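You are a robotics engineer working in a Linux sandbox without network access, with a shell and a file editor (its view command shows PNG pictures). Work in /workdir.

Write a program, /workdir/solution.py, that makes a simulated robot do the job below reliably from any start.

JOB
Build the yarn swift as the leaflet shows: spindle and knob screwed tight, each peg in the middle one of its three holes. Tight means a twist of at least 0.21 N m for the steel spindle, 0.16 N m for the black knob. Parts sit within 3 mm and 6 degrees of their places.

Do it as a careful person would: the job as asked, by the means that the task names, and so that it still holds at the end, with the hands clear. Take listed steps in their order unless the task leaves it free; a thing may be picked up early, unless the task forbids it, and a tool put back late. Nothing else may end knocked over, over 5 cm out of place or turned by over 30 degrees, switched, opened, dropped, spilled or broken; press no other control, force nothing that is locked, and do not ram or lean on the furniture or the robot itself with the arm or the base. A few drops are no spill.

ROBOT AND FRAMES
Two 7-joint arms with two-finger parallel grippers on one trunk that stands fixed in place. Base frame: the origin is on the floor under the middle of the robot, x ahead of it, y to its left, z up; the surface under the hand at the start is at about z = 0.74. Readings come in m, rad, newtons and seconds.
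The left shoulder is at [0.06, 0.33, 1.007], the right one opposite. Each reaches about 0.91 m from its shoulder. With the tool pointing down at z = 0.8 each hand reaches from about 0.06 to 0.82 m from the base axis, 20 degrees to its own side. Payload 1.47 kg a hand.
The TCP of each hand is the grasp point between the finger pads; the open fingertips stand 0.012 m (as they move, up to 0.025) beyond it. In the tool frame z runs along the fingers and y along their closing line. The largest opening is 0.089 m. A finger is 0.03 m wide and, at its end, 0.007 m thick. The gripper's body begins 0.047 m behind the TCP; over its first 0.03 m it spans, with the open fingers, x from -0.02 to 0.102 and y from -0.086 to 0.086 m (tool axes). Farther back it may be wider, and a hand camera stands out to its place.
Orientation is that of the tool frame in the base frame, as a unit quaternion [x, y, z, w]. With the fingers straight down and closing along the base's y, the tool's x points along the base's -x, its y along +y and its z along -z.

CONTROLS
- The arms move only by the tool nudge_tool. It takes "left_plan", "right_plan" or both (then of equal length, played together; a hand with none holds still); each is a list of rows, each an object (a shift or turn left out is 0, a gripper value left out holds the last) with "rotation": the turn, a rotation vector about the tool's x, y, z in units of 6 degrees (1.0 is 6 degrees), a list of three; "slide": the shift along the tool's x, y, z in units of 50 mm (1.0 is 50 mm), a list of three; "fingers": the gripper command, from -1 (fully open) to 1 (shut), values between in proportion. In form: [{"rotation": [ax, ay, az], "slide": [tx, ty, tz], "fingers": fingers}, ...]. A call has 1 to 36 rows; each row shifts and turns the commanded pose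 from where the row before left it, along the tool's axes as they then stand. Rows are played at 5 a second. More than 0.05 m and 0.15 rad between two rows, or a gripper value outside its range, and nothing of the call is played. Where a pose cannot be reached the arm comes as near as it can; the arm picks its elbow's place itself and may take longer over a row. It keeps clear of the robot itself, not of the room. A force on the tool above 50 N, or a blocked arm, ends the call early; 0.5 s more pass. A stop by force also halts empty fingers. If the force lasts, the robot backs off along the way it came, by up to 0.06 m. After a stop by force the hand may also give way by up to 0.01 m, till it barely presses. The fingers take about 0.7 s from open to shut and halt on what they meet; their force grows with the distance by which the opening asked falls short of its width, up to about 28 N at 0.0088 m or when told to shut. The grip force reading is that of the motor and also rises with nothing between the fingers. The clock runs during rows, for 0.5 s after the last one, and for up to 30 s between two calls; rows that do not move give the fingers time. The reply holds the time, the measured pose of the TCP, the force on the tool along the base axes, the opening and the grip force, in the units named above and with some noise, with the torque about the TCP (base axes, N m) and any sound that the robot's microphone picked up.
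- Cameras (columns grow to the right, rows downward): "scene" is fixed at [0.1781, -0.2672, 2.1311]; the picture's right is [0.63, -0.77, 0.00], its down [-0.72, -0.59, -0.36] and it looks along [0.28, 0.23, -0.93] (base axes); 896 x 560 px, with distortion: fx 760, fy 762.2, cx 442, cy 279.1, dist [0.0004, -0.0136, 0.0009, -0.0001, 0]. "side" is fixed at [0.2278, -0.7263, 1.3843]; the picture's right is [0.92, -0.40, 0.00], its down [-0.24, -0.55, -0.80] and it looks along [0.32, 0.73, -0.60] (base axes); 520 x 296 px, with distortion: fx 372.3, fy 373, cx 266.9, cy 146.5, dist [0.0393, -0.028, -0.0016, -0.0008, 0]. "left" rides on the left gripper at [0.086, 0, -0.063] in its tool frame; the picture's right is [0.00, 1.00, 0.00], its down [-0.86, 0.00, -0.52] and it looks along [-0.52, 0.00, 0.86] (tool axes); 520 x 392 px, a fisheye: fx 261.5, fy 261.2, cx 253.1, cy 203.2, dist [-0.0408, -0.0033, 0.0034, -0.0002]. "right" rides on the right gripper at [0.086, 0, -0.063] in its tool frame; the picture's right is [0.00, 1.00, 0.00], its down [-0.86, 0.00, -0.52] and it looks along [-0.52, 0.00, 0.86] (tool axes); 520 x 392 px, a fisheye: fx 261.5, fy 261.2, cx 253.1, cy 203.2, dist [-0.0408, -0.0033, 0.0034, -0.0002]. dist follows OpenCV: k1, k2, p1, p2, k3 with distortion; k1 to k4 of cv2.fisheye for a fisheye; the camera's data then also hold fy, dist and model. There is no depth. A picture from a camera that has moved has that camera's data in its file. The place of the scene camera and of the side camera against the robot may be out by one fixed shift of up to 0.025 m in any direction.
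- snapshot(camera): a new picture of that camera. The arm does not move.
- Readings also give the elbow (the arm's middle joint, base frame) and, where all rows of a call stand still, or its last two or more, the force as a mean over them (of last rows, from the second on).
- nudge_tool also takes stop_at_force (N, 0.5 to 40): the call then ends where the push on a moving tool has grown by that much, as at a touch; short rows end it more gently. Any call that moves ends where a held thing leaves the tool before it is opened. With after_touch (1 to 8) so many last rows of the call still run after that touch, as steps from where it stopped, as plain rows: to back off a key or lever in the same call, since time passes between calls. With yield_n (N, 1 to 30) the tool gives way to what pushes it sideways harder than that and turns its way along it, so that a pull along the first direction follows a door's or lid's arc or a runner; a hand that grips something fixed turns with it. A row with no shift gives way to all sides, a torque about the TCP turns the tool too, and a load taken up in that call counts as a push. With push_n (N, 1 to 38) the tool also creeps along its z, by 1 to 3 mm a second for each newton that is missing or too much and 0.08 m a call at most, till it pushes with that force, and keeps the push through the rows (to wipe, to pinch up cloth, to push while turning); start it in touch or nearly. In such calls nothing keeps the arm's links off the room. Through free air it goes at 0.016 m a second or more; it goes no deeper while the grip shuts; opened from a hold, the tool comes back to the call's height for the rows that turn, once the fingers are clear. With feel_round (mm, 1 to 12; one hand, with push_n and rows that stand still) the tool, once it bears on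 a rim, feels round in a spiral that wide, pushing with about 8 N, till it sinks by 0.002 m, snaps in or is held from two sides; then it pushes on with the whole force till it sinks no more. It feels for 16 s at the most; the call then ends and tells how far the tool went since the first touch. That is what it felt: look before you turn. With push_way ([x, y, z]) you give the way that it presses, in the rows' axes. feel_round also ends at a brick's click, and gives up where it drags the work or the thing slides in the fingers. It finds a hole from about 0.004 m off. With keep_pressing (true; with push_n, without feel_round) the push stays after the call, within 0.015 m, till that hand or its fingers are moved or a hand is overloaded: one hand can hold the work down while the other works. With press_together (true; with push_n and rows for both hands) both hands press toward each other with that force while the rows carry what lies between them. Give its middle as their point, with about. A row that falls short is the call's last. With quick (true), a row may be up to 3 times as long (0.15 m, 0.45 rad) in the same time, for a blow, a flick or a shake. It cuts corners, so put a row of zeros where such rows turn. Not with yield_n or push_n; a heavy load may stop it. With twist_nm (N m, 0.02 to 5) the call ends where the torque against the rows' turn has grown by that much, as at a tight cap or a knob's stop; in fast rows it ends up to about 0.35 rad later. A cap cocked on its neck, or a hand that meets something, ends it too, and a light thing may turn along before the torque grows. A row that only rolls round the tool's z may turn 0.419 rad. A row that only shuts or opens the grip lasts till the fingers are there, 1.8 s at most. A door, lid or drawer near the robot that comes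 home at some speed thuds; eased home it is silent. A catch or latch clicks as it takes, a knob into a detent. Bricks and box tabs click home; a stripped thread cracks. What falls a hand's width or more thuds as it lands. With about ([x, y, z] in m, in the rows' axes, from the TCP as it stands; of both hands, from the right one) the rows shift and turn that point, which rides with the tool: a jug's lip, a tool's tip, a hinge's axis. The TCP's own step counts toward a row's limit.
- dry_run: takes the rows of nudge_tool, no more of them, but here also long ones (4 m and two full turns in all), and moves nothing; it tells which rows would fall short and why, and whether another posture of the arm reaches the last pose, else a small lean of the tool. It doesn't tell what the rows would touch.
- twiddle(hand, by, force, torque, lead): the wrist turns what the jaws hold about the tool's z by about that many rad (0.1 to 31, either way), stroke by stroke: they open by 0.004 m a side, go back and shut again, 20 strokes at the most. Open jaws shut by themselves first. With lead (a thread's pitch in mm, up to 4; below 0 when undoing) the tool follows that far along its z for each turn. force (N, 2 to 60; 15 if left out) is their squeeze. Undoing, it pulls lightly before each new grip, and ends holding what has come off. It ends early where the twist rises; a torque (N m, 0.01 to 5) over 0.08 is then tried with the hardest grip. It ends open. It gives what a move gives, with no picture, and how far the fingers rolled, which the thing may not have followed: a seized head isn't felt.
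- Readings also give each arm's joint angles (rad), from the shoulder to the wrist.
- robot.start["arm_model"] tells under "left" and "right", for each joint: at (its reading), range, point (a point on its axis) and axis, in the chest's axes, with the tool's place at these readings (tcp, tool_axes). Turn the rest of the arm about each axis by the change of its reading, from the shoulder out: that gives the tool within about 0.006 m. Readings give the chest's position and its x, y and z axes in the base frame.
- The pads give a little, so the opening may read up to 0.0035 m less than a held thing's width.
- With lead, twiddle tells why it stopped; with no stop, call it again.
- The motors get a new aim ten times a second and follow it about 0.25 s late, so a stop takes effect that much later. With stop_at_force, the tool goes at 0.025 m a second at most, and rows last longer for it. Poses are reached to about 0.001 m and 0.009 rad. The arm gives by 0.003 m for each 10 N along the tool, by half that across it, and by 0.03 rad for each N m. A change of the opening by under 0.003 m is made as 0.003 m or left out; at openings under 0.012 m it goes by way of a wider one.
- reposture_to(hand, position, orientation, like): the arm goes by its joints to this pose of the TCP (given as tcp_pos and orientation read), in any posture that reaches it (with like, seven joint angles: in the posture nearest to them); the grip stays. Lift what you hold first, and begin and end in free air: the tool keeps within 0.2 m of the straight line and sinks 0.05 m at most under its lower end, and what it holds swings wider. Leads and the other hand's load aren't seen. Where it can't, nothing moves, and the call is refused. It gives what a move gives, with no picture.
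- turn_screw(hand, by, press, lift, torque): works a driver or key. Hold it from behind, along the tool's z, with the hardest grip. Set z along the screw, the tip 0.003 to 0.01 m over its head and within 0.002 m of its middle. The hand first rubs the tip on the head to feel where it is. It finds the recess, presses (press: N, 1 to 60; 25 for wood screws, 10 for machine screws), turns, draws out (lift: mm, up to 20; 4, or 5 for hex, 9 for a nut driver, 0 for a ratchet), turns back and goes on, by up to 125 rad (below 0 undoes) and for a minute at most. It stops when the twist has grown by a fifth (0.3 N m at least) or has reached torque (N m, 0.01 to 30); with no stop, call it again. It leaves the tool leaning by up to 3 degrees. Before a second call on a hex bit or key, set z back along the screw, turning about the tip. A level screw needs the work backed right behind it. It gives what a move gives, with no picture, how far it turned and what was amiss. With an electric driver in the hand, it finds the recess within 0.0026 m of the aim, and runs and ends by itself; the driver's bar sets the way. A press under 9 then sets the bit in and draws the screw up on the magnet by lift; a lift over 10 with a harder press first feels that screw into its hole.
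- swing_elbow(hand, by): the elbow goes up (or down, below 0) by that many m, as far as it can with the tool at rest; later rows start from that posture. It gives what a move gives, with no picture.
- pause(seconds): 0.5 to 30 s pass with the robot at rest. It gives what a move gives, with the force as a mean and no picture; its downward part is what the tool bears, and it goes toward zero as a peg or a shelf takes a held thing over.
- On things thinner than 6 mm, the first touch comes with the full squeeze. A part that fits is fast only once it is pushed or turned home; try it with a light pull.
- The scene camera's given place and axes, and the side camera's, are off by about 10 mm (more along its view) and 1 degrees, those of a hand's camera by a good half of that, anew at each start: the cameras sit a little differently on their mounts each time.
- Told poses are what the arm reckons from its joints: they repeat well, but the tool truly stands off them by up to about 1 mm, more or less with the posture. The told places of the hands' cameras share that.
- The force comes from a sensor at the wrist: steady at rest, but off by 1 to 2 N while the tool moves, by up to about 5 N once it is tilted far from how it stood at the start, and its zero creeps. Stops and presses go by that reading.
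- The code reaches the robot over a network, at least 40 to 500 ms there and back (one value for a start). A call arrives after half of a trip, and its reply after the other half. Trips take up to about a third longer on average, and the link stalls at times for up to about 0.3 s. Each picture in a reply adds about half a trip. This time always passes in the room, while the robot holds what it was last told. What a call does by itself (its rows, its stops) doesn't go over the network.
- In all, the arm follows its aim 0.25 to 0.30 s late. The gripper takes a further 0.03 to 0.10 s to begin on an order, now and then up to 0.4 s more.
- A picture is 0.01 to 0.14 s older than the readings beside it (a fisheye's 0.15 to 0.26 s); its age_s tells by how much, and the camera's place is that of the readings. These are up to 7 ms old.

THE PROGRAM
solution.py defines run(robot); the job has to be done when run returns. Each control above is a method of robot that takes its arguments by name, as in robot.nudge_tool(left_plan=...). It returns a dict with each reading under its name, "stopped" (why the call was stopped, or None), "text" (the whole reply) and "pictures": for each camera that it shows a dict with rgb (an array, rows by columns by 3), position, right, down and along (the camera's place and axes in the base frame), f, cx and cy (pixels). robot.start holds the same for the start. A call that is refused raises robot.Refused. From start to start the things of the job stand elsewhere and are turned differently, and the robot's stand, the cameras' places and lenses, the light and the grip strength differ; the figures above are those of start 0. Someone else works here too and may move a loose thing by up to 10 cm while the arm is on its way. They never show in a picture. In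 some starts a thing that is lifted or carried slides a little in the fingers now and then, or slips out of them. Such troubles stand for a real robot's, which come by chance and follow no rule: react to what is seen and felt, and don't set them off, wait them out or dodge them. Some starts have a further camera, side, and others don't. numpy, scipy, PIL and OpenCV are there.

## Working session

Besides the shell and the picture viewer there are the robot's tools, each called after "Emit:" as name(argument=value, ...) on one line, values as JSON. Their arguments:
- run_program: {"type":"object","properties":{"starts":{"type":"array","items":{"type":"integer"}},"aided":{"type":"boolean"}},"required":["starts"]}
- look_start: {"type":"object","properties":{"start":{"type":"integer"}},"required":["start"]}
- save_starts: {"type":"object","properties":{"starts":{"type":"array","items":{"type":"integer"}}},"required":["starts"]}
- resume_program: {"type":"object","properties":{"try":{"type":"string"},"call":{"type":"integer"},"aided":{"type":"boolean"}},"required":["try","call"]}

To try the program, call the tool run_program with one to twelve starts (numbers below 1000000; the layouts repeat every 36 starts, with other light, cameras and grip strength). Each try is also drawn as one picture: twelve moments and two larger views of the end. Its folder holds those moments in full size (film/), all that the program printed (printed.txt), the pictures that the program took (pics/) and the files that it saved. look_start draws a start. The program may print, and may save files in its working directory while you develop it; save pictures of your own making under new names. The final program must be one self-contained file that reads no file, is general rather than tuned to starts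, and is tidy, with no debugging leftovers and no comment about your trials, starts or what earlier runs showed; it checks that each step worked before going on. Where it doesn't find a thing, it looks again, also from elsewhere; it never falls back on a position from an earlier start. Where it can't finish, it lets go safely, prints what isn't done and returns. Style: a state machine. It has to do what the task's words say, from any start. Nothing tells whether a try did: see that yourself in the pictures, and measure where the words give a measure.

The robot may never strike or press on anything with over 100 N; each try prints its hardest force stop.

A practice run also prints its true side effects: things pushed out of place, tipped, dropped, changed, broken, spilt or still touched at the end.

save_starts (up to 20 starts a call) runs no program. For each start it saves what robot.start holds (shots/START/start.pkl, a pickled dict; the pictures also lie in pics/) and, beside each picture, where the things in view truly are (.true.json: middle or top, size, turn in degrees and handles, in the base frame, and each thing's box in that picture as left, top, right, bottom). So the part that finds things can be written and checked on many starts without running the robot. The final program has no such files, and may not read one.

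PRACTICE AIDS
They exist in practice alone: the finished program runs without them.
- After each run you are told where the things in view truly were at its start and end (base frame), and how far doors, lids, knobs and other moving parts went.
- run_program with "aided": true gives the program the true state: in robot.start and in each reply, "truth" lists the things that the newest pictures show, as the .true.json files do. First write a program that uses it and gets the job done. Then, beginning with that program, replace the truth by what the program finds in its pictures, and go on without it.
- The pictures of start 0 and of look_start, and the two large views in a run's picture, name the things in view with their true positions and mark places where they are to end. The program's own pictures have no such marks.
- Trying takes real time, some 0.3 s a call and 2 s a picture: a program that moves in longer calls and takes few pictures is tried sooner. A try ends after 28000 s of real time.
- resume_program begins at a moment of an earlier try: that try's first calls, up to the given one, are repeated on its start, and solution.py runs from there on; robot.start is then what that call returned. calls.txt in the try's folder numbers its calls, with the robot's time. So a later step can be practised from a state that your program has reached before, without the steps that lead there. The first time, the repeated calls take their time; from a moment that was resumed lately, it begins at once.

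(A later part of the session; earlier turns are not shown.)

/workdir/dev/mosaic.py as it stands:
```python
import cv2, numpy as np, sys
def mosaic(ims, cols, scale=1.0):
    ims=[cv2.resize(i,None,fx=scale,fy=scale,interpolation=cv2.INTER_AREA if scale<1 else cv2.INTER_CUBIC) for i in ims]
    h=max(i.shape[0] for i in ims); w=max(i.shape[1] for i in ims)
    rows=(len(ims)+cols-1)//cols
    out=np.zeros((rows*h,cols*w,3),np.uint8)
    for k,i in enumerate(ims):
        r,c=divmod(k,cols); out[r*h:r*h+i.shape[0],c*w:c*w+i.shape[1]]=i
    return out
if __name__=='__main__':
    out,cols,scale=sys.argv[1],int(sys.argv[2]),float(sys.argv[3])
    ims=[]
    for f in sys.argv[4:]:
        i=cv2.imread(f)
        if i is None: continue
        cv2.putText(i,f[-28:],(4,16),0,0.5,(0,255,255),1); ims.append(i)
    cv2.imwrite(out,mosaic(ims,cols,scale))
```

```bash
cd /workdir && cat src/e_scene.py src/f_skills.py
```

```text
# ---------------------------------------------------------------------------------------------
# The job and the table
# ---------------------------------------------------------------------------------------------

@dataclass(frozen=True)
class Step:
    """One part of the leaflet.

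    home: the height of its underside when it is fitted; entry: that height where it first meets what
    takes it; drive: how much of the way is screwed or pressed; on: the part that takes it; along: the
    bar from which its angle is taken.
    """
    name: str
    kind: str
    home: float
    entry: float
    on: str = None
    along: str = "beech foot"
    angle: float = 0.0
    radius: float = 0.0
    drive: float = 0.0


STEPS = [
    Step("beech foot", "beech foot", 0.0, 0.0),
    Step("walnut foot", "walnut foot", 0.0, 26 * MM, "beech foot", angle=90 * DEG),
    Step("spindle", "spindle", 5 * MM, 26 * MM, "walnut foot", drive=7 * MM),
    Step("spacer", "spacer", 42 * MM, 113 * MM, "spindle"),
    Step("lower ring", "ring", 68 * MM, 113 * MM, "spindle"),
    Step("beech arm", "beech arm", 76 * MM, 113 * MM, "spindle", angle=45 * DEG),
    Step("walnut arm", "walnut arm", 76 * MM, 104 * MM, "spindle", "beech arm", 90 * DEG),
    Step("upper ring", "ring", 94 * MM, 113 * MM, "spindle"),
    Step("knob", "knob", 103 * MM, 113 * MM, "spindle", drive=8 * MM),
    *(Step(f"peg {k + 1}", "peg", 79 * MM, 94 * MM, BARS[k % 2], BARS[k % 2], k // 2 * np.pi, PEG_RADIUS, 15 * MM)
      for k in range(4)),
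]
STEP = {step.name: step for step in STEPS}
FEET_ROOM, ARMS_ROOM = 0.125, 0.19


class Swift:
    """The swift as far as it is built: its centre, each bar's yaw, and how far each part is from home."""

    def __init__(self, centre, yaw):
        self.centre, self.yaws, self.fitted, self.tight = centre, {"beech foot": yaw}, {}, set()

    def seat(self, step):
        yaw = self.yaws.get(step.kind, self.yaws.get(step.along, 0.0) + step.angle)
        return shift(*self.centre) @ turn(z=yaw) @ shift(step.radius, 0, step.home)

    def add(self, step, gap=0.0):
        if step.kind in BARS:
            self.yaws[step.kind] = bearing(self.seat(step)[:3, 0])
        self.fitted[step] = gap

    def bodies(self):
        return {step.name: part(step.kind, moved(self.seat(step), gap * UP)) for step, gap in self.fitted.items()}

    def spin(self, kinds, angle):
        for kind in set(kinds) & set(self.yaws):
            self.yaws[kind] += angle

    def locate(self, views, others):
        """Refits the swift to the views. Gives how well its worst bar matches, or None if it does not."""
        bodies = self.bodies()
        feet = [bodies[kind] for kind in BARS[2:] if kind in bodies]
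        base = fit(feet[0], views, others + list(bodies.values()), LYING, riders=feet[1:]).body
        self.centre = base.place
        self.spin(BARS[2:], wrap(bearing(base.pose[:3, 0]) - self.yaws["beech foot"]))
        matches = []
        for kind in (kind for kind in BARS[::-1] if kind in bodies):
            bodies = self.bodies()
            match = fit(bodies[kind], views, others + list(bodies.values()), (1, 1, 0, 0, 0, 6), reaches=(10, 6, 4, 3, 3))
            if match.shown >= 20:
                self.yaws[kind] = bearing(match.body.pose[:3, 0])
                matches.append(match)
        return min(match.share for match in matches) if matches and all(matches) else None


class Scene:
    """All that is known to be on the table."""

    def __init__(self):
        self.loose, self.socketed, self.fixtures = [], {}, {}
        self.clutter = np.zeros((0, 3))
        self.area = np.array([[0.30, -0.33], [0.75, 0.40]])
        self.swift = None

    def around_swift(self):
        return self.loose + list(self.fixtures.values())

    def bodies(self, but=()):
        """Everything but the given loose parts and the fitted parts of the given names."""
        built = self.swift.bodies() if self.swift else {}
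        return [body for body in self.around_swift() if body not in but] + [built[name] for name in built if name not in but]

    def set_block(self, block):
        self.fixtures["block"] = block
        for peg, socket in self.socketed.items():
            peg.pose = block.pose @ shift(*socket)

    def remove(self, body):
        self.loose.remove(body)
        self.socketed.pop(body, None)

    def distance(self, body, place):
        """How near the part comes to the upright line through a place."""
        return norm((body.skin() - place)[:, :2]).min()

    def part_for(self, step):
        """The loose part to use for a step: one that lies out of its socket, else the nearest."""
        return min((body for body in self.loose if body.kind == step.kind),
                   key=lambda body: (body in self.socketed, self.distance(body, self.swift.centre)))

    def in_the_way(self, swift, step):
        """The loose parts that must be moved before this step."""
        if STEPS.index(step) > STEPS.index(STEP["beech arm"]):
            return []
        room = ARMS_ROOM if step.kind == "beech arm" else FEET_ROOM
        seat = part("beech foot", swift.seat(STEPS[0]))
        return [body for body in self.loose if body.kind not in (step.kind, "peg") and
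                (overlap(seat, body) > -0.03 if body.kind == "walnut foot" else self.distance(body, swift.centre) < room)]

    def choose_site(self):
        """The swift at a place that both hands reach well and that takes the least clearing."""
        foot = next(body for body in self.loose if body.kind == "beech foot")
        grid = np.mgrid[0.42:0.621:0.01, -0.16:0.161:0.01, TABLE:TABLE + 0.5].reshape(3, -1).T
        places = np.vstack([grid, foot.place])

        def distances(points):
            return cKDTree(points[:, :2]).query(places[:, :2])[0]

        costs = norm((places[:, :2] - [0.52, -0.02]) / [0.10, 0.13]) ** 2 + np.r_[np.ones(len(grid)), 0]
        costs[-1] += 100 * ((places[-1] < grid.min(0)) | (places[-1] > grid.max(0)))[:2].any()
        for body in self.fixtures.values():
            costs += 100 * np.maximum((0.15 if body.kind == "block" else 0.24) - distances(body.skin()), 0)
        rings = []
        for body in self.loose:
            away = distances(body.skin())
            if body.kind == "peg":
                costs += 100 * np.maximum(0.20 - away, 0) + 10 * np.maximum(0.23 - away, 0)
            elif body.kind == "ring":
                rings.append(away)
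            elif not body.kind.endswith("foot"):
                room = ARMS_ROOM if body.kind in ("walnut arm", "knob") else FEET_ROOM
                costs += (away < room + 0.004) * (1.5 if body.kind in BARS else 1.0)
            elif body is not foot:
                costs[:-1] += 1.2 * (away[:-1] < 0.07)
        costs += (np.sort(rings, 0) < np.array([[FEET_ROOM], [ARMS_ROOM]]) + 0.004).sum(0)
        if costs.argmin() == len(grid):
            return Swift(foot.place.copy(), bearing(foot.pose[:3, 0]))
        sites = [Swift(places[costs.argmin()], yaw * DEG) for yaw in (70, 160, 55, 145, 85, 175, 40, 130, 100, 10, 25, 115)]
        return min(sites, key=lambda swift: len(self.in_the_way(swift, STEPS[0])))


# ---------------------------------------------------------------------------------------------
# Skills
# ---------------------------------------------------------------------------------------------

# Camera places, headings and tilts for the left hand; the right hand's are their mirror images.
SURVEY = (((0.68, 0.30, 1.11), 180, -22), ((0.55, 0.14, 1.07), -90, -15),
          ((0.55, 0.06, 1.07), 90, -15), ((0.50, 0.22, 1.05), 25, -10))
PARK = np.array([0.38, 0.44, 1.03])
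TOUCH = 3.0
STROKE_END = 150 * DEG
TIGHT = 0.25
ROTOR = ("beech arm", "walnut arm", "peg 1", "peg 2", "peg 3", "peg 4")


@dataclass
class Load:
    """A part in a hand. The body's pose is in the tool frame."""
    body: Body
    grip: Grip


class Hands:
    """Moves, looks, grips and releases, and keeps the scene up to date."""

    def __init__(self, robot):
        self.rig, self.scene = Rig(robot), Scene()
        self.loads, self.parked = {}, set()

    def carried(self):
        return {hand: load.body.at(self.rig.pose(hand) @ load.body.pose) for hand, load in self.loads.items()}

    def planner(self, hand=None, targets=(), extra=()):
        """A planner for one hand, which minds the other, or for either. targets: loose parts or step names."""
        bodies = self.scene.bodies(but=targets) + list(extra)
        if hand and OTHER[hand] not in self.parked:
            bodies += [self.rig.gripper(OTHER[hand])] + [body for owner, body in self.carried().items() if owner != hand]
        built = self.scene.swift.bodies() if self.scene.swift else {}
        return Planner(self.rig.arms, np.vstack([self.scene.clutter] + [body.skin() for body in bodies]),
                       [built.get(target, target) for target in targets if target in built or isinstance(target, Body)])

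    def outline_points(self, hand, opening=0.0):
        points = gripper(max(self.rig.opening(hand), opening)).skin
        return np.vstack([points, self.loads[hand].body.skin()]) if hand in self.loads else points

    def travel(self, hand, goal, opening=None, rest=0):
        """Goes over everything to the goal, and sets the fingers on the way."""
        rig, start = self.rig, self.rig.pose(hand)
        floor = TABLE + (0.04 if hand in self.loads else 0.12) * (norm((goal - start)[:2, 3]) > 0.06)
        rows = rig.rows(hand, self.planner(hand).route(hand, start, goal, self.outline_points(hand, opening or 0.0), floor))
        if opening is not None:
            rows.insert(len(rows) // 2, {**STILL, **fingers_row(opening)})
        self.parked.discard(hand)
        rig.play(hand, rows + [STILL] * rest)
        if not rig.is_at(hand, goal, 6 * MM, 3 * DEG):
            note("travel fell short", hand, (goal - rig.pose(hand))[:3, 3] * 1000, rig.readings[f"{hand}_joint angles"])  #DEV
            rig.move(hand, moved(rig.pose(hand), max(PARK[2] - rig.pose(hand)[2, 3], 0) * UP))
            rig.reposture(hand, moved(goal, max(PARK[2] - goal[2, 3], 0) * UP))
            rig.move(hand, goal, rest=3)
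            if not rig.is_at(hand, goal, 6 * MM, 3 * DEG):
                raise Mishap(f"the {hand} hand did not get to its goal")

    def parking(self, hand):
        return self.rig.arms[hand].upright(PARK * [1, SIDE[hand], 1])

    def park(self, hand):
        if hand not in self.parked:
            self.travel(hand, self.parking(hand))
            self.parked.add(hand)

    def survey(self):
        """Views of the whole table from both hands, which start and end parked."""
        rig, views = self.rig, []
        for hand in (hand for hand in HANDS if hand not in self.loads):
            rig.set_fingers(hand, WIDEST)
            self.parked.discard(hand)
            for place, heading, tilt in SURVEY:
                tool = pointing_down(SIDE[hand] * heading * DEG, tilt * DEG)
                rig.reposture(hand, moved(tool, np.array(place) * [1, SIDE[hand], 1] - apply(tool, rig.mounts[hand][:3, 3])))
                rig.call("pause", seconds=0.5)
                views.append(rig.look(hand))
            rig.reposture(hand, self.parking(hand))
            self.parked.add(hand)
        return views

    def look_at(self, place, count):
        """Views of a place from different sides, taken with the free hands."""
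        views, headings = [], []
        for _ in range(count):
            hand, tool = self.planner().viewpoint(place, [hand for hand in HANDS if hand not in self.loads], headings)
            self.park(OTHER[hand])
            self.travel(hand, tool, WIDEST, rest=3)
            views.append(self.rig.look(hand))
            headings.append(attitude_of(tool)[0])
        return views

    def sight_part(self, body, views):
        """Refits a loose part, or the block that it stands in, and gives the part's pose."""
        scene = self.scene
        seen = scene.fixtures["block"] if body in scene.socketed else body
        match = fit(seen, views, scene.bodies(), LYING, reaches=(5, 4, 3, 3) if seen.kind == "spindle" else (8, 5, 3, 3))
        note("sight", seen.kind, (match.body.place - seen.place) * 1000, match.share, match.count)  #DEV
        if not match:
            raise Mishap(f"the {seen.kind} is not where it was")
        seen.pose = match.body.pose
        scene.set_block(scene.fixtures["block"])
        return body.pose

    def sight_swift(self, views):
        swift = self.scene.swift
        before = swift.centre  #DEV
        share = swift.locate(views, self.scene.around_swift() + list(self.carried().values()))
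        note("swift", (swift.centre - before) * 1000, share, np.degrees(list(swift.yaws.values())))  #DEV
        if share is None:
            raise Mishap("the swift is not where it was")

    def sight_load(self, hand, view):
        """Refits the part in the hand, which may have slid or tipped between the fingers."""
        load, tool = self.loads[hand], view.tool
        held, others = load.body.at(tool @ load.body.pose), self.scene.bodies()
        match = fit(held, [view], others, (1.0, 0.3, 0.5, 0.4, 1.2, 0.4), tool[:3, :3], (5, 4, 3, 3))
        if match.share < 0.7 or norm(match.body.place - held.place) > 1.5 * MM:
            guesses = [held.at(moved(tool @ turn(y=tip * DEG), -drop * MM * UP) @ load.body.pose)
                       for drop in (0, 4, 8, 13, 18) for tip in (0, -6, 6, -14, 14)]
            slid = max((fit(guess, [view], others, (1.0, 0.3, 4, 0.5, 5, 0.5), tool[:3, :3], (6, 4, 3, 3)) for guess in guesses),
                       key=lambda slid: slid.share * slid.count ** 0.25)
            note("slid?", match.share, match.count, slid.share, slid.count)  #DEV
            match = slid if slid.share > match.share + 0.1 else match
        note("load", (inverse(tool) @ match.body.pose - load.body.pose)[:3, 3] * 1000, np.degrees(rotation_between(held.pose, match.body.pose)), match.share, match.count)  #DEV
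        if match:
            load.body = load.body.at(inverse(tool) @ match.body.pose)
        elif match.shown > 20:
            raise Mishap(f"the {held.kind} is askew in the fingers")

    def shut(self, hand, width):
        self.rig.set_fingers(hand, 0.0)
        note("grip", self.rig.opening(hand) * 1000, self.rig.readings[f"{hand}_grip_force"], self.rig.force(hand))  #DEV
        if abs(self.rig.opening(hand) - width) > 3 * MM:
            raise Mishap("the fingers did not close on the part")

    def grip(self, stance, part_pose, sight):
        """Looks from above, goes down and shuts. sight(view) gives the part's pose; so does this."""
        rig, hand, tool = self.rig, stance.hand, stance.tool(part_pose)
        hover = max(HOVER, self.planner(hand).bare.rise(apply(tool, gripper(stance.opening).skin)) + 0.016)
        self.travel(hand, moved(tool, hover * UP), stance.opening, rest=3)
        part_pose = sight(rig.look(hand))
        tool = stance.tool(part_pose)
        above = moved(tool, hover * UP)
        if rig.play(hand, rig.rows(hand, [above] + straight(above, tool, 5 * MM)) + [STILL] * 2, stop_at_force=4):
            raise Mishap("the hand touched something on its way down")
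        if not rig.is_at(hand, tool, 0.8 * MM, 1 * DEG):
            rig.move(hand, tool, rest=2)
        self.shut(hand, stance.grip.width)
        return part_pose

    def release(self, hand, opening, way=0.06 * UP):
        """Opens and draws back."""
        rig = self.rig
        self.loads.pop(hand, None)
        rig.play(hand, [fingers_row(opening)] + rig.rows(hand, straight(rig.pose(hand), moved(rig.pose(hand), way), 0.015)) + [STILL] * 3)

    def take_up(self, stance, body, part_pose):
        """Notes a part as held; the fingers have centred it."""
        x, _, z = (inverse(self.rig.pose(stance.hand)) @ stance.tool(part_pose))[:3, 3]
        self.loads[stance.hand] = Load(body.at(shift(x, 0, z) @ inverse(stance.grip.tool)), stance.grip)

    def pick(self, body, stance):
        hand = stance.hand
        self.park(OTHER[hand])
        self.take_up(stance, body, self.grip(stance, body.pose, lambda view: self.sight_part(body, [view])))
        self.scene.remove(body)
        self.rig.move(hand, moved(self.rig.pose(hand), 0.03 * UP), 0.008)

    def hand_over(self, transfer):
        rig, giver, receiver = self.rig, transfer.take.hand, transfer.receiver
        self.travel(giver, transfer.meeting @ inverse(self.loads[giver].body.pose))
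        self.travel(receiver.hand, receiver.tool(transfer.meeting) @ shift(z=-STANDOFF), receiver.opening, rest=3)
        held, views = self.carried()[giver], [rig.look(hand) for hand in HANDS]
        match = fit(held, views, self.scene.bodies(), (2, 1, 2, 1, 4, 1), rig.pose(giver)[:3, :3])
        note("handover", (match.body.place - held.place) * 1000, np.degrees(rotation_between(held.pose, match.body.pose)), match.share, match.count)  #DEV
        held = match.body if match else held
        tool = receiver.tool(held.pose)
        standoff = tool @ shift(z=-STANDOFF)
        path = straight(rig.pose(receiver.hand), standoff, 5 * MM) + straight(standoff, tool, 5 * MM)
        if rig.play(receiver.hand, rig.rows(receiver.hand, path) + [STILL] * 2, stop_at_force=4):
            raise Mishap("the hand touched the part that it was to take over")
        rig.move_exactly(receiver.hand, tool)
        self.shut(receiver.hand, receiver.grip.width)
        self.take_up(receiver, held, held.pose)
        self.release(giver, self.loads[giver].grip.width + 0.016, -STANDOFF * rig.pose(giver)[:3, 2])
        self.park(giver)

    def lower(self, hand, goal, force=TOUCH):
        """Sinks, slowly at the end, until the load bears. Gives how far above the goal that is."""
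        start = self.rig.pose(hand)
        near = moved(goal, min(5 * MM, (start - goal)[2, 3]) * UP)
        path = straight(start, near, 5 * MM) + straight(near, moved(goal, -6 * MM * UP), 1.5 * MM)
        self.rig.play(hand, self.rig.rows(hand, path), stop_at_force=force)
        return (self.rig.pose(hand) - goal)[2, 3]

    def put_down(self, stance, part_pose):
        """Sets the load on the table; gives it as it lies there."""
        hand, goal = stance.hand, part_pose @ stance.variant
        load = self.loads[hand]
        self.travel(hand, moved(goal @ inverse(load.body.pose), 0.045 * UP), rest=3)
        self.sight_load(hand, self.rig.look(hand))
        tool = goal @ inverse(load.body.pose)
        self.rig.move(hand, moved(tool, 0.04 * UP))
        if self.lower(hand, tool) > 6 * MM:
            raise Mishap(f"the {load.body.kind} met something before the table")
        self.release(hand, stance.opening)
        return load.body.at(part_pose @ stance.variant)

    def aim(self, step, view):
        """The step's seat, by the part that takes it as this view shows it."""
        self.sight_swift([view])
        swift, others = self.scene.swift, self.scene.bodies(but=[step.on]) + list(self.carried().values())
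        base = swift.bodies()[step.on]
        match = fit(base, [view], others, (0.8, 0.8, 0, 0, 0, 0.5 if step.on in BARS else 0), reaches=(3, 3, 3))
        note("aim", step.on, (match.body.place - base.place) * 1000, match.share, match.count)  #DEV
        return (match.body.pose @ inverse(base.pose) if match else np.eye(4)) @ swift.seat(step)

    def enter(self, hand, step, variant):
        """Brings the load into or onto what takes it; gives the tool's pose for the part at home."""
        rig, load = self.rig, self.loads[hand]
        aside = shift(y=0.04 if step.kind.endswith("arm") else 0.0)
        lookout = self.scene.swift.seat(step) @ variant @ aside @ inverse(load.body.pose)
        self.travel(hand, moved(lookout, (step.entry - step.home + 0.025) * UP), rest=3)
        view = rig.look(hand)
        self.sight_load(hand, view)
        home = self.aim(step, view) @ variant @ inverse(load.body.pose)
        entry = moved(home, (step.entry - step.home) * UP)
        rig.move(hand, moved(entry, 0.018 * UP))
        rig.move_exactly(hand, moved(entry, 4 * MM * UP))
        if rig.move(hand, moved(entry, -6 * MM * UP), 1.5 * MM, stop_at_force=TOUCH) and step.kind != "knob":
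            note("entry stop", (rig.pose(hand) - entry)[:3, 3] * 1000, rig.force(hand))  #DEV
            if (rig.pose(hand) - entry)[2, 3] > -2.5 * MM:
                rig.play(hand, [STILL] * 2, push_n=5, feel_round=4, push_way=(-UP @ entry[:3, :3]).tolist())
                note("felt", (rig.pose(hand) - entry)[:3, 3] * 1000, rig.force(hand), rig.readings["stopped"])  #DEV
                home = moved(home, (rig.pose(hand) - entry)[:3, 3] * [1, 1, 0])
        return home

    def screw_in(self, hand, step):
        """Runs the load down its thread, stroke by stroke, until it begins to bear."""
        rig, width, start = self.rig, self.loads[hand].grip.width, self.rig.pose(hand)
        needed, turned = step.drive / PITCH * 2 * np.pi, 0.0
        for stroke in itertools.count():
            before = rig.twist(hand)
            late = {"twist_nm": 0.06} if turned > 0.5 * needed else {}
            seated = rig.play(hand, rig.roll_rows(before + STROKE_END), push_n=3, **late)
            turned += before - rig.twist(hand)
            note("stroke", turned, (rig.pose(hand) - start)[:3, 3] * 1000, rig.force(hand), rig.readings[f"{hand}_moment"][2], seated)  #DEV
            if stroke == 1 and not rig.move(hand, moved(rig.pose(hand), 4 * MM * UP), 0.7 * MM, stop_at_force=1.8):
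                raise Mishap(f"the {step.name}'s thread has not caught")
            if seated or turned > needed + np.pi:
                return
            tool = rig.pose(hand)
            regrip = moved(tool, start[:3, 3] - min(turned / needed, 1) * step.drive * UP - tool[:3, 3])
            rig.play(hand, [fingers_row(width + 0.012)] + rig.rows(hand, [regrip])
                     + rig.roll_rows(rig.twist(hand) - STROKE_END) + [STILL, fingers_row(0.0)])

    def hold_swift(self, stance, name):
        """Grips a fitted part."""
        def sight(view):
            self.sight_swift([view])
            return self.scene.swift.bodies()[name].pose

        self.grip(stance, self.scene.swift.bodies()[name].pose, sight)

    def turn_about(self, hand, centre, angle, step, **options):
        """Turns the tool about the upright line through centre, at the height of the TCP."""
        tool, count = self.rig.pose(hand), int(abs(angle) / step) + 1
        about = apply(inverse(tool), np.r_[centre[:2], tool[2, 3]])
        rows = [{"rotation": (UP @ tool[:3, :3] * angle / count / (6 * DEG)).tolist()}] * count
        return self.rig.play(hand, rows, about=about.tolist(), **options)
```

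```bash
cd /workdir && cat src/g_machine.py dev/devtail.py dev/build.py dev/lib.py
```

```text
# ---------------------------------------------------------------------------------------------
# The state machine
# ---------------------------------------------------------------------------------------------

class State(Enum):
    SURVEY = auto()
    NEXT_STEP = auto()
    CLEAR_WAY = auto()
    TURN_ARMS = auto()
    FETCH = auto()
    MOUNT = auto()
    CHECK = auto()
    TIGHTEN = auto()
    INSPECT = auto()
    RECOVER = auto()
    GIVE_UP = auto()
    DONE = auto()


PEG_STATION = 115 * DEG
MOST_MISHAPS = 5


class Builder(Hands):
    """Each state is the method of its name, which gives the next state."""

    def __init__(self, robot):
        super().__init__(robot)
        self.step = STEPS[0]
        self.transfer = None
        self.turning = 0.0
        self.mishaps = Counter()
        self.trouble = ""

    def run(self, state=State.SURVEY):
        while state is not State.DONE:
            mark(self, state)  #DEV
            try:
                state = getattr(self, f"on_{state.name.lower()}")()
            except Mishap as mishap:
                self.trouble = f"{self.step.name}: {mishap}"
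                self.mishaps[self.step] += 1
                print(self.trouble)
                state = State.RECOVER if self.mishaps[self.step] <= MOST_MISHAPS else State.GIVE_UP

    def on_survey(self):
        rig, scene = self.rig, self.scene
        for hand in HANDS:
            rig.reposture(hand, self.parking(hand))
        views = self.survey()
        known = []
        for kind in BARS:
            known.append(part(kind, candidates(kind, np.eye(4), views, known, WHOLE_TABLE, TABLE, 1)[0]))
        rig.mounts = calibrate(views, known, rig.mounts)
        scene.loose = known
        block = search_block(views, scene.bodies())
        scene.socketed = {part("peg", np.eye(4)): socket for socket in PEG_SOCKETS}
        scene.loose += scene.socketed
        scene.set_block(block)
        scene.fixtures["leaflet"] = search_leaflet(views, scene.bodies())
        for kind in ("spacer", "ring", "ring", "knob"):
            scene.loose.append(search(kind, ATTITUDES[kind][:1], views, scene.bodies(), most=1))
        scene.loose.append(search_spindle_at(block, views, scene.bodies()))
        scene.clutter = search_clutter(views, scene.bodies())
        points = np.vstack([scene.area] + [body.skin()[:, :2] for body in scene.loose])
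        scene.area = np.array([points.min(0), points.max(0)])
        scene.swift = scene.choose_site()
        note("site", scene.swift.centre, np.degrees(scene.swift.yaws["beech foot"]))  #DEV
        return State.NEXT_STEP

    def peg_hand(self):
        return "left" if self.scene.fixtures["block"].place[1] > self.scene.swift.centre[1] else "right"

    def peg_turn(self, step):
        """How far the arms must turn, clockwise where it is far, to bring a peg's hole to its station."""
        swift = self.scene.swift
        angle = SIDE[self.peg_hand()] * PEG_STATION - bearing(swift.seat(step)[:3, 3] - swift.centre)
        return wrap(angle + 135 * DEG) - 135 * DEG

    def arms_offset(self):
        """How far the arms must turn to stand to the feet as in the leaflet."""
        yaws = self.scene.swift.yaws
        return wrap(yaws["beech foot"] + STEP["beech arm"].angle - yaws["beech arm"] + 60 * DEG, np.pi) - 60 * DEG

    def on_next_step(self):
        scene, swift = self.scene, self.scene.swift
        for step in swift.fitted:
            if step.kind in ("spindle", "knob") and step not in swift.tight:
                self.step = step
                self.turning = wrap(self.arms_offset(), np.pi / 2) if step.kind == "knob" else 0.0
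                return State.TURN_ARMS if abs(self.turning) > 6 * DEG else State.TIGHTEN
        pending = [step for step in STEPS if step not in swift.fitted]
        if not pending:
            self.turning = self.arms_offset()
            return State.TURN_ARMS if abs(self.turning) > 3 * DEG else State.INSPECT
        self.step = pending[0]
        if self.step.kind == "peg":
            self.step = max(pending, key=self.peg_turn)
            self.turning = self.peg_turn(self.step)
            if abs(self.turning) > 20 * DEG:
                return State.TURN_ARMS
        if scene.in_the_way(swift, self.step):
            return State.CLEAR_WAY
        body, seat = scene.part_for(self.step), swift.seat(self.step)
        if self.step is STEPS[0] and np.allclose(body.pose, seat, atol=1e-4):
            scene.remove(body)
            swift.add(self.step)
            return State.NEXT_STEP
        return State.FETCH

    def plan_aside(self, body, for_both=False):
        """A transfer that lays the part on a free spot, as near as can be to its usual attitude."""
        scene, planner = self.scene, self.planner(targets=[body])
        room = FEET_ROOM if body.kind in ("spacer", "spindle", "beech arm", "walnut foot") else ARMS_ROOM
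        for attitude in ATTITUDES[body.kind]:
            spots = planner.free_spots(body, attitude, scene.area, scene.swift.centre, room + 0.012, for_both)
            if transfer := planner.carry(body, GRIPS[body.kind], np.eye(4), spots):
                return transfer
        return None

    def lay_aside(self, body, transfer):
        self.pick(body, transfer.take)
        self.scene.loose.append(self.put_down(transfer.give, np.eye(4)))

    def on_clear_way(self):
        for body in sorted(self.scene.in_the_way(self.scene.swift, self.step), key=lambda body: body.shape.radius):
            if transfer := self.plan_aside(body):
                note("aside", body.kind, transfer.take.hand, transfer.cost, transfer.give.variant[:2, 3])  #DEV
                self.lay_aside(body, transfer)
                return State.NEXT_STEP
        raise Mishap("the parts in the way cannot be moved")

    def plan_fetch(self, body):
        step, planner = self.step, self.planner(targets=[body])
        seat = moved(self.scene.swift.seat(step), step.drive * UP * (step.kind != "peg"))
        grips = [grip for grip in GRIPS[body.kind] if grip.mounts]
        hands = [self.peg_hand()] if step.kind == "peg" else HANDS
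        options = {"rise": step.entry - step.home + 0.03}
        if step.kind in ("spindle", "knob"):
            options["sequel"] = lambda tool: [tool @ turn(z=angle) for angle in np.arange(0.5, 4.1, 0.5)]
        return (planner.carry(body, grips, seat, symmetries(body.kind), hands, **options)
                or planner.hand_over(body, grips, seat, symmetries(body.kind), hands, **options))

    def on_fetch(self):
        body = self.scene.part_for(self.step)
        self.transfer = transfer = self.plan_fetch(body)
        if transfer is None:
            if transfer := self.plan_aside(body, for_both=True):
                note("regrasp", body.kind, transfer.take.hand, transfer.cost, transfer.give.variant[:2, 3])  #DEV
                self.lay_aside(body, transfer)
                return State.NEXT_STEP
            raise Mishap(f"there is no way to grip the {body.kind}")
        note("plan", transfer.take.hand, transfer.give.hand, transfer.take.cost, transfer.take.grip.cost, transfer.give.cost, transfer.take.opening * 1000)  #DEV
        self.pick(body, transfer.take)
        if transfer.receiver:
            self.hand_over(transfer)
        return State.MOUNT

    def on_mount(self):
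        step, swift, give = self.step, self.scene.swift, self.transfer.give
        if step is STEPS[0]:
            self.put_down(give, swift.seat(step))
            swift.add(step)
            return State.CHECK
        holder = self.hold_arm(OTHER[give.hand]) if step.kind == "peg" else None
        home = self.enter(give.hand, step, give.variant)
        if holder:
            gap = self.press(give.hand, home)
        else:
            gap = self.lower(give.hand, moved(home, step.drive * UP))
        note("gap", gap * 1000, self.rig.force(give.hand))  #DEV
        if gap > 3 * MM:
            raise Mishap("it does not go home")
        if step.kind in ("spindle", "knob"):
            self.screw_in(give.hand, step)
        self.release(give.hand, max(give.opening, 0.04 if holder else 0.0), (0.09 if holder else 0.06) * UP)
        swift.add(step)
        if holder:
            self.release(holder.hand, holder.opening)
        return State.CHECK

    def press(self, hand, home):
        """Presses a peg in, ever harder; gives how far it stays from home."""
        for force in (8, 14):
            self.rig.move(hand, moved(home, -(4 + 0.6 * force) * MM * UP), 1.5 * MM, stop_at_force=force)
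            note("press", force, (self.rig.pose(hand) - home)[:3, 3] * 1000, self.rig.force(hand), self.rig.force(OTHER[hand]))  #DEV
        return (self.rig.pose(hand) - home)[2, 3]

    def hold_arm(self, hand):
        """Grips the far end of the arm that takes the peg, so that it cannot tip."""
        swift, step = self.scene.swift, self.step
        arm = swift.bodies()[step.on].pose
        stance = self.planner(hand, ROTOR).hold([hand], ARM_HOLDS, arm, [turn(z=step.angle + np.pi)])
        if stance is None:
            raise Mishap("there is no way to hold the arm")
        self.hold_swift(stance, step.on)
        return stance

    def on_check(self):
        swift, view = self.scene.swift, self.rig.look(self.transfer.give.hand)
        self.sight_swift([view])
        body = swift.bodies()[self.step.name]
        match = fit(body, [view], self.scene.bodies(but=[self.step.name]), (0.7, 0.7, 3, 0, 0, 0), reaches=(5, 4, 3, 3))
        note("check", (match.body.place - body.place) * 1000, match.share, match.count, match.shown)  #DEV
        return State.NEXT_STEP

    def plan_tightening(self):
        """A stance that holds a foot, the foot's name, and a stance of the other hand that turns the screw."""
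        step, swift, plans = self.step, self.scene.swift, []
        bodies, grips = swift.bodies(), COLLAR_HOLDS if step.kind == "spindle" else GRIPS["knob"][:1]
        for name in BARS[2:]:
            planner = self.planner(targets=[name])
            for hand, end in itertools.product(HANDS, symmetries(name)):
                if holder := planner.hold([hand], FOOT_HOLDS, bodies[name].pose, [end]):
                    holding = Body("gripper", gripper(holder.opening), holder.tool(bodies[name].pose))
                    worker = self.planner(targets=[step.name], extra=[holding]).hold(
                        [OTHER[hand]], grips, bodies[step.name].pose, symmetries(step.kind),
                        sequel=lambda tool: arc(tool, swift.centre, -1.0, 0.26))
                    if worker:
                        apart = norm(apply(worker.tool(bodies[step.name].pose), [0, 0, -0.25]) - apply(holding.pose, [0, 0, -0.25]))
                        plans.append((holder.cost + worker.cost + 30 * max(0.3 - apart, 0), holder, name, worker))
        if not plans:
            raise Mishap("there is no way to hold the feet")
        note("tighten plan", min(plan[0] for plan in plans), len(plans))  #DEV
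        return min(plans, key=lambda plan: plan[0])[1:]

    def on_tighten(self):
        rig, swift = self.rig, self.scene.swift
        holder, foot, worker = self.plan_tightening()
        self.park(worker.hand)
        self.hold_swift(holder, foot)
        for _ in range(12):
            self.hold_swift(worker, self.step.name)
            tight = self.turn_about(worker.hand, swift.centre, -0.85, 0.04, twist_nm=TIGHT)
            note("torque", tight, rig.torque(worker.hand, swift.centre), rig.torque(holder.hand, swift.centre), rig.force(worker.hand), rig.readings["stopped"])  #DEV
            if tight:
                self.turn_about(worker.hand, swift.centre, -0.08, 0.03)
                note("more", rig.torque(worker.hand, swift.centre), rig.torque(holder.hand, swift.centre))  #DEV
            self.release(worker.hand, worker.opening)
            if tight:
                swift.tight.add(self.step)
                break
        self.park(worker.hand)
        self.release(holder.hand, holder.opening)
        if self.step not in swift.tight:
            raise Mishap("it does not get tight")
        return State.NEXT_STEP

    def on_turn_arms(self):
        swift, planner = self.scene.swift, self.planner(targets=ROTOR)
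        bodies = swift.bodies()
        for angle in self.turning * np.array([1, 0.5, 0.25]):
            stances = {name: planner.hold(HANDS, ARM_HOLDS, bodies[name].pose, symmetries(name),
                                          sequel=lambda tool: arc(tool, swift.centre, angle, 0.15)) for name in BARS[:2]}
            if name := min(filter(stances.get, stances), key=lambda name: stances[name].cost, default=None):
                break
        else:
            raise Mishap("there is no way to turn the arms")
        stance = stances[name]
        note("turn", name, stance.hand, stance.cost, np.degrees(angle))  #DEV
        self.park(OTHER[stance.hand])
        yaw = swift.yaws[name]
        self.hold_swift(stance, name)
        angle += yaw - swift.yaws[name]
        self.turn_about(stance.hand, swift.centre, angle, 0.08)
        note("turned", self.rig.torque(stance.hand, swift.centre), self.rig.force(stance.hand))  #DEV
        swift.spin(BARS[:2], angle)
        self.release(stance.hand, stance.opening)
        self.sight_swift([self.rig.look(stance.hand)])
        return State.NEXT_STEP

    def on_inspect(self):
        self.sight_swift(self.look_at(self.scene.swift.centre + 0.1 * UP, 2))
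        for hand in HANDS:
            self.park(hand)
        print("The swift is built.")
        return State.DONE

    def on_recover(self):
        return State.GIVE_UP

    def on_give_up(self):
        print("Not done")
        return State.DONE


def run(robot):
    Builder(robot).run()


# ---- development wrapper (never in the final program) ----
import pickle, time, traceback, base64, zlib
DEV = {"log": [], "marks": [], "notes": [], "resume": None, "quiet": False, "hook": None}


def _fmt(v):
    if isinstance(v, (float, np.floating)): return "%.2f" % v
    if isinstance(v, np.ndarray): return "[" + " ".join("%.1f" % a if abs(a) >= 1 or a == 0 else "%.2f" % a for a in v.ravel()) + "]"
    return str(v)


def note(*a):
    DEV["notes"].append("   %d " % len(DEV["log"]) + " ".join(map(_fmt, a)))
    if DEV.get("echo"): print(DEV["notes"][-1])


def _freeze(b):
    return pickle.dumps(_plain({k: v for k, v in vars(b).items() if k != "rig"} | {"mounts": b.rig.mounts}, {}))


def _plain(o, memo):
    if isinstance(o, Shape): return ("@shape", next(k for k, s in SHAPES.items() if s is o))
    if isinstance(o, Step): return ("@step", o.name)
    if isinstance(o, Enum): return ("@state", o.name)
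    if isinstance(o, Counter): return ("@counter", [(_plain(k, memo), v) for k, v in o.items()])
    if isinstance(o, dict): return ("@dict", [(_plain(k, memo), _plain(v, memo)) for k, v in o.items()])
    if isinstance(o, (list, set, tuple)): return ("@" + type(o).__name__, [_plain(v, memo) for v in o])
    if type(o).__name__ == "View": return None
    if hasattr(o, "__dict__"):
        if id(o) in memo: return ("@ref", memo[id(o)])
        memo[id(o)] = n = len(memo)
        return ("@obj", type(o).__name__, n, _plain(vars(o), memo))
    return o


def _thaw(o, memo):
    if not isinstance(o, tuple): return o
    t = o[0]
    if t == "@shape": return SHAPES[o[1]]
    if t == "@step": return STEP[o[1]]
    if t == "@state": return State[o[1]]
    if t == "@counter": return Counter({_thaw(k, memo): v for k, v in o[1]})
    if t == "@dict": return {_thaw(k, memo): _thaw(v, memo) for k, v in o[1]}
    if t == "@ref": return memo[o[1]]
    if t == "@obj":
        c = globals()[o[1]]
        x = memo[o[2]] = Scene() if c is Scene else object.__new__(c)
        vars(x).update(_thaw(o[3], memo)); return x
    return {"@list": list, "@set": set, "@tuple": tuple}[t](_thaw(v, memo) for v in o[1])


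def mark(b, state):
    DEV["marks"].append((len(DEV["log"]), state.name, _freeze(b)))
    if state is not State.NEXT_STEP:
        DEV["notes"].append("%d t=%.0f %s %s" % (len(DEV["log"]), b.rig.readings.get("time_s", 0), state.name, b.step.name))
        if DEV.get("echo"): print(DEV["notes"][-1])
    if DEV["hook"]: DEV["hook"](b, state)


def restore(robot, blob):
    b = Builder(robot); d = _thaw(pickle.loads(blob), {})
    b.rig.mounts = d.pop("mounts"); vars(b).update(d); return b


class Logger:
    def __init__(s, robot, start): s.robot, s.start, s.Refused = robot, start, robot.Refused
    def __getattr__(s, name):
        def f(**k):
            try: r = getattr(s.robot, name)(**k)
            except s.Refused as e:
                DEV["log"].append((name, k, str(e))); note("REFUSED", name, e); raise
            DEV["log"].append((name, k, r))
            for line in r["text"].split("\n"):
                if any(w in line for w in ("heard", "out of reach", "left the tool", "blocked", "fell short", "kept clear")): note("!!", line[:200])
            return r
        return f


def run(robot):
    t0 = time.time(); start = robot.start
    if DEV["resume"]:
        first, state, blob = pickle.loads(zlib.decompress(base64.b64decode(DEV["resume"])))
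        start = {**first, **{k: v for k, v in start.items() if k != "pictures"}}
    try:
        lg = Logger(robot, start)
        if DEV["resume"]:
            lg.start = {**start, **lg.pause(seconds=0.5), "pictures": first["pictures"]}
            b = restore(lg, blob)
            DEV.get("main", lambda b, s: b.run(s))(b, State[state])
        else: Builder(lg).run()
    except Exception:
        print(traceback.format_exc()[-700:])
    finally:
        print("calls", len(DEV["log"]), "real %.0f" % (time.time() - t0))
        open("notes.txt", "w").write("\n".join(DEV["notes"]) + "\n")
        pickle.dump((start, DEV["log"], DEV["marks"]), open("log.pkl", "wb"))
"""build.py final | dev [extra.py] | resume RUN CALL [extra.py]"""
import sys,glob,re,pickle,zlib,base64
src=''.join(open(f).read() for f in sorted(glob.glob('/workdir/src/[a-z]_*.py')))
mode=sys.argv[1]
if mode=='final': out=''.join(l for l in src.splitlines(True) if not l.rstrip().endswith('#DEV'))
else:
    out=src+open('/workdir/dev/devtail.py').read(); rest=sys.argv[2:]
    if mode=='resume':
        start,log,marks=pickle.load(open(f'/workdir/runs/{rest[0]}/log.pkl','rb'))
        n,state,blob=[m for m in marks if m[0]==int(rest[1])][0]
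        first={k:start[k] for k in ('arm_model','chest axes','chest position')}; first['pictures']={h:{k:v for k,v in start['pictures'][h].items() if k!='rgb'} for h in ('left','right')}
        out+='\nDEV["resume"]=%r\n'%base64.b64encode(zlib.compress(pickle.dumps((first,state,blob)))); rest=rest[2:]; print('resume at',n,state)
    for f in rest: out+='\n'+open(f).read()
open('/workdir/solution.py','w').write(out); compile(out,'solution.py','exec'); print(len(out.splitlines()),'lines')
import sys,pickle,glob,time,types; sys.path.insert(0,'/workdir/dev')
from mosaic import mosaic
_src=''.join(open(f).read() for f in sorted(glob.glob('/workdir/src/[a-z]_*.py')))+open('/workdir/dev/devtail.py').read()
open('/workdir/tmp/built.py','w').write(_src); sys.path.insert(0,'/workdir/tmp')
from built import *
np.set_printoptions(precision=3,suppress=True,linewidth=170)
def tool(r,h): return pose(Rotation.from_quat(r[h+'_orientation']).as_matrix(),r[h+'_tcp_pos'])
def mkview(e,mounts=None):
    return View(e[2],e[1],told_mount(e[2],tool(e[3],e[1])) if mounts is None else mounts[e[1]],[Body('gripper',gripper(e[3][h+'_gripper_width']),tool(e[3],h)) for h in HANDS])
NAMES={'wooden spacer':'spacer','brass bearing ring':'ring','steel spindle':'spindle','black knob':'knob','peg block':'block','wooden peg':'peg'}
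def truths(L):
    out=[]
    for e in L:
        for t in e[4] or []:
            if 'centre' in t and not any(o[0]==NAMES.get(t['name'],t['name']) and norm(o[1]-t['centre'])<0.01 for o in out): out.append((NAMES.get(t['name'],t['name']),np.array(t['centre']),t['yaw'],t['tilt']))
    return out
def drawfit(view,bodies,s=1.5,others=None,gamma=0.8):
    im=cv2.resize(np.uint8(255*(view.rgb[...,::-1]/255)**gamma),None,fx=s,fy=s,interpolation=cv2.INTER_CUBIC)
    for b in bodies:
        t=trace(view,b,[o for o in (others if others is not None else bodies) if o is not b],3)
        if not t: continue
        px=view.pixels(apply(b.pose,t.points)); m=t.misses(b.pose)
        for p,f,d in zip(px,t.found,m):
            cv2.circle(im,tuple(int(v) for v in ((p+.5)*s-.5)*16),14,(0,255,0) if f and abs(d)<1 else (0,255,255) if f and abs(d)<1.8 else (0,0,255),-1,cv2.LINE_AA,4)
    return im
```

```bash
cd /workdir && python3 dev/build.py dev && cat dev/plansim.py
```

```text
2073 lines
"""Kinematic dry run of the planner on the 36 true layouts (no vision, no physics)."""
from lib import *
import built, truth as TR
K14=pickle.load(open('/workdir/tmp/known014.pkl','rb'))
def scene_of(n):
    T=TR.truth(n); sc=Scene(); pegs=[np.array(t['centre']) for t in T if t['name']=='wooden peg']
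    key='/workdir/runs/014_start%d'%n
    if key in K14:
        for k,p in K14[key]:
            if k in('block','leaflet'): sc.fixtures[k]=part(k,p)
            elif k!='peg': sc.loose.append(part(k,p))
    else:
        for t in T:
            k=NAMES.get(t['name'],t['name'])
            if k in SHAPES and k not in('peg','block','leaflet') and 'centre' in t:
                c=t['centre']
                if k=='spindle':
                    p=turn(z=t['yaw']*DEG+np.pi/2)@resting(k,ATTITUDES[k][0]); p=moved(p,[c[0],c[1],TABLE])
                else: p=shift(c[0],c[1],TABLE)@turn(z=t['yaw']*DEG)
                sc.loose.append(part(k,p))
        y=[t['yaw'] for t in T if t['name']=='wooden peg'][0]*DEG; y=wrap(y,np.pi/2); c=np.mean(pegs,0)+0.025*level(y)
        sc.fixtures['block']=part('block',shift(c[0],c[1],TABLE)@turn(z=y))
        sp=[b for b in sc.loose if b.kind=='spindle']
        if sp and overlap(sp[0],sc.fixtures['block'])>0.002: sp[0].pose=turned_about(sp[0].pose,sp[0].middle,np.pi)
        sc.fixtures['leaflet']=part('leaflet',shift(max(0.79,max(b.skin()[:,0].max() for b in sc.loose if abs(b.middle[1])<0.3)+0.02),0,TABLE)@turn(y=LEAFLET_LEAN))
    sc.socketed={part('peg',np.eye(4)):s for s in PEG_SOCKETS}; sc.loose+=sc.socketed; sc.set_block(sc.fixtures['block'])
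    pts=np.vstack([sc.area]+[b.skin()[:,:2] for b in sc.loose]); sc.area=np.array([pts.min(0),pts.max(0)])
    return sc
class Fake:
    Refused=KeyError
    def __init__(s,n): s.start=TR.start(n)
class Sim(Builder):
    def say(s,x): s.out.append(x)
    def lay_aside(s,body,t):
        s.scene.remove(body); s.scene.loose.append(body.at(t.give.variant)); s.say('ASIDE(%s %.1f g%d)'%(body.kind,t.cost,GRIPS[body.kind].index(t.take.grip)))
    def pick(s,body,st):
        s.scene.remove(body)
        if body.kind=="spindle": s.say("g%d o%d c%.1f"%(GRIPS["spindle"].index(st.grip),st.opening*1000,st.cost))
    def hand_over(s,t): s.say('H%.2f'%t.meeting[2,3])
    def on_mount(s):
        t=s.transfer; s.say('%s:%s%.1f'%(''.join(w[:2] for w in s.step.name.split()),t.give.hand[0],t.cost))
        if s.step.kind=='peg':
            s.parked=set(HANDS); st=s.hold_arm(OTHER[t.give.hand]); s.say('h%.1f'%st.cost)
        s.scene.swift.add(s.step); return State.DONE if s.step.name==STOP else State.NEXT_STEP
    def hold_swift(s,*a): pass
    def park(s,h): pass
    def turn_about(s,*a,**k): return True
    def release(s,*a): pass
    def sight_swift(s,v): pass
    def on_inspect(s): return State.DONE
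def simulate(n,edit=None):
    b=Sim(Fake(n)); b.out=[]; b.parked=set(HANDS); b.rig.look=lambda h:None; b.rig.readings=dict(b.rig.readings,stopped=None)
    b.scene=scene_of(n); kinds=[x.kind for x in b.scene.loose]
    if len(kinds)<13: return print(n,'incomplete truth')
    b.scene.swift=b.scene.choose_site(); t0=time.time(); DEV['notes'].clear()
    if edit: edit(b)
    b.run(State.NEXT_STEP)
    extra=[' '.join(l.split()[1:]) .replace('tighten plan','T').replace('turn ','').replace(' arm','') for l in DEV['notes'] if 'tighten plan' in l or ' turn ' in l]
    print(n,b.scene.swift.centre[:2].round(2),' '.join(b.out),'|' ,'; '.join(extra) if VERB else '','%.0fs'%(time.time()-t0),flush=True)
VERB=False; import os; STOP=os.environ.get('STOP')
if __name__=='__main__':
    VERB=len(sys.argv)<6
    for n in map(int,sys.argv[1:]): simulate(n)
```

Emit:
run_program(starts=[0], aided=true)

```text
start 0: the program ran to its end; ended at 205 s after 92 calls; force stops 0; side effects: sw spindle is still touched; picture: runs/015_start0/film.png
truly, at the start (base frame, m): beech foot middle [0.536, 0.083, 0.753], turned 84.0 degrees; walnut foot middle [0.576, -0.118, 0.753], turned -43.0 degrees; beech arm middle [0.453, 0.344, 0.749], turned 92.0 degrees; walnut arm middle [0.359, 0.085, 0.749], turned -82.0 degrees; wooden spacer middle [0.446, -0.134, 0.753], turned 60.0 degrees; brass bearing ring middle [0.67, -0.304, 0.744], turned -159.0 degrees; brass bearing ring middle [0.713, 0.011, 0.744], turned -55.0 degrees; wooden peg middle [0.563, 0.324, 0.798], turned 67.0 degrees; wooden peg middle [0.544, 0.278, 0.798], turned 67.0 degrees; wooden peg middle [0.609, 0.305, 0.798], turned 67.0 degrees; wooden peg middle [0.59, 0.258, 0.798], turned 67.0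 degrees; steel spindle middle [0.765, 0.212, 0.751], turned -73.0 degrees; black knob middle [0.608, -0.397, 0.75], turned 164.0 degrees; peg block middle [0.6, 0.281, 0.753], turned -113.0 degrees
truly, at the end (base frame, m): beech foot middle [0.492, 0.031, 0.753], turned 161.0 degrees; walnut foot middle [0.492, 0.031, 0.753], turned 71.0 degrees; beech arm middle [0.453, 0.344, 0.749], turned 92.0 degrees; walnut arm middle [0.451, -0.23, 0.749], turned 150.0 degrees; wooden spacer middle [0.446, -0.134, 0.753], turned 60.0 degrees; brass bearing ring middle [0.67, -0.304, 0.744], turned -159.0 degrees; brass bearing ring middle [0.713, 0.011, 0.744], turned -55.0 degrees; wooden peg middle [0.563, 0.324, 0.798], turned 67.0 degrees; wooden peg middle [0.544, 0.278, 0.798], turned 67.0 degrees; wooden peg middle [0.609, 0.305, 0.798], turned 67.0 degrees; wooden peg middle [0.59, 0.258, 0.798], turned 67.0 degrees; steel spindle middle [0.489, 0.032, 0.82], turned 166.0 degrees; black knob middle [0.608, -0.397, 0.75], turned 164.0 degrees; peg block middle [0.6, 0.281, 0.753], turned -113.0 degrees; starched round mat middle [0.625, 0.62, 0.788], turned -79.0 degrees; leaflet middle [0.894, 0.02, 0.873], turned -91.0 degrees
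spindle: it does not go home
Not done
calls 92 real 238
```

```bash
cd /workdir && cat runs/015_start0/notes.txt; ls runs/015_start0 runs/015_start0/pics | head -60
```

```text
0 t=0 SURVEY beech foot
   30 site [0.49 0.03 0.74] 160.00
30 t=55 CLEAR_WAY beech foot
   30 aside walnut arm right 2.20 [0.45 -0.23]
   32 sight walnut arm [-0.45 -0.49 -0.00] 0.86 182
   34 grip 27.90 27.80 [-0.20 -0.40 1.6]
   37 load [-0.25 0.12 0.83] [-0.07 0.10 -0.16] 0.83 136
40 t=91 FETCH beech foot
   40 plan left left 1.72 0.00 0.97 68.00
   43 sight beech foot [0.32 -0.47 0.00] 0.94 108
   45 grip 38.10 27.80 [0.20 0.40 0.10]
46 t=108 MOUNT beech foot
   48 load [-0.06 0.08 0.13] [-0.12 0.03 -0.07] 0.96 86
51 t=119 CHECK beech foot
   52 swift [0.42 0.39 -0.00] 0.94 [160.0]
   52 check [-0.28 0.08 -0.64] 0.94 109 111
52 t=119 FETCH walnut foot
   52 plan right right 1.70 0.00 2.06 68.00
   55 sight walnut foot [0.23 -0.71 -0.00] 0.86 101
   58 grip 38.10 27.90 [0.50 0.20 0.50]
59 t=136 MOUNT walnut foot
   61 load [-1.1 0.25 0.94] [0.23 -0.46 -0.49] 0.94 57
   61 swift [0.04 0.52 -0.00] 0.57 [160.2]
   61 aim beech foot [0.03 -0.00 -0.00] 0.58 66
   67 gap -0.30 [0.50 0.20 -0.50]
68 t=153 CHECK walnut foot
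   69 swift [0.84 0.77 -0.00] 0.61 [160.5 -109.4]
   69 check [-0.18 -0.64 -1.8] 0.99 85 86
69 t=153 FETCH spindle
   69 plan left right 2.02 2.25 3.23 46.00
   72 sight spindle [1.2 1.1 -0.00] 0.65 84
   74 grip 15.90 28.20 [0.0 0.60 0.30]
   79 handover [-1.3 -1.0 -0.21] [1.3 -1.1 0.00] 0.58 114
   84 grip 8.10 27.90 [1.2 -0.50 1.0]
86 t=194 MOUNT spindle
   88 slid? 0.61 36 0.94 52
   88 load [-7.5 0.24 8.1] [0.02 -3.5 0.00] 0.94 52
   88 swift [-0.35 -0.34 -0.00] 0.88 [160.4 -109.3]
   88 aim walnut foot [-0.04 0.22 -0.00] 0.90 112
   92 gap 5.32 [0.40 0.10 0.60]
92 t=205 RECOVER spindle
92 t=205 GIVE_UP spindle
runs/015_start0:
calls.txt
film
film.png
log.pkl
notes.txt
pics
printed.txt
solution.py

runs/015_start0/pics:
000_left.json
000_left.png
000_right.json
000_right.png
000_scene.json
000_scene.png
000_side.json
000_side.png
007_left.json
007_left.png
011_left.json
011_left.png
015_left.json
015_left.png
018_left.json
018_left.png
024_right.json
024_right.png
028_right.json
028_right.png
032_right.json
032_right.png
035_right.json
035_right.png
040_right.json
040_right.png
047_right.json
047_right.png
055_left.json
055_left.png
061_left.json
061_left.png
066_left.json
066_left.png
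070_right.json
070_right.png
078_right.json
078_right.png
087_right.json
087_right.png
091_left.json
091_left.png
098_left.json
098_left.png
099_right.json
099_right.png
110_right.json
110_right.png
```

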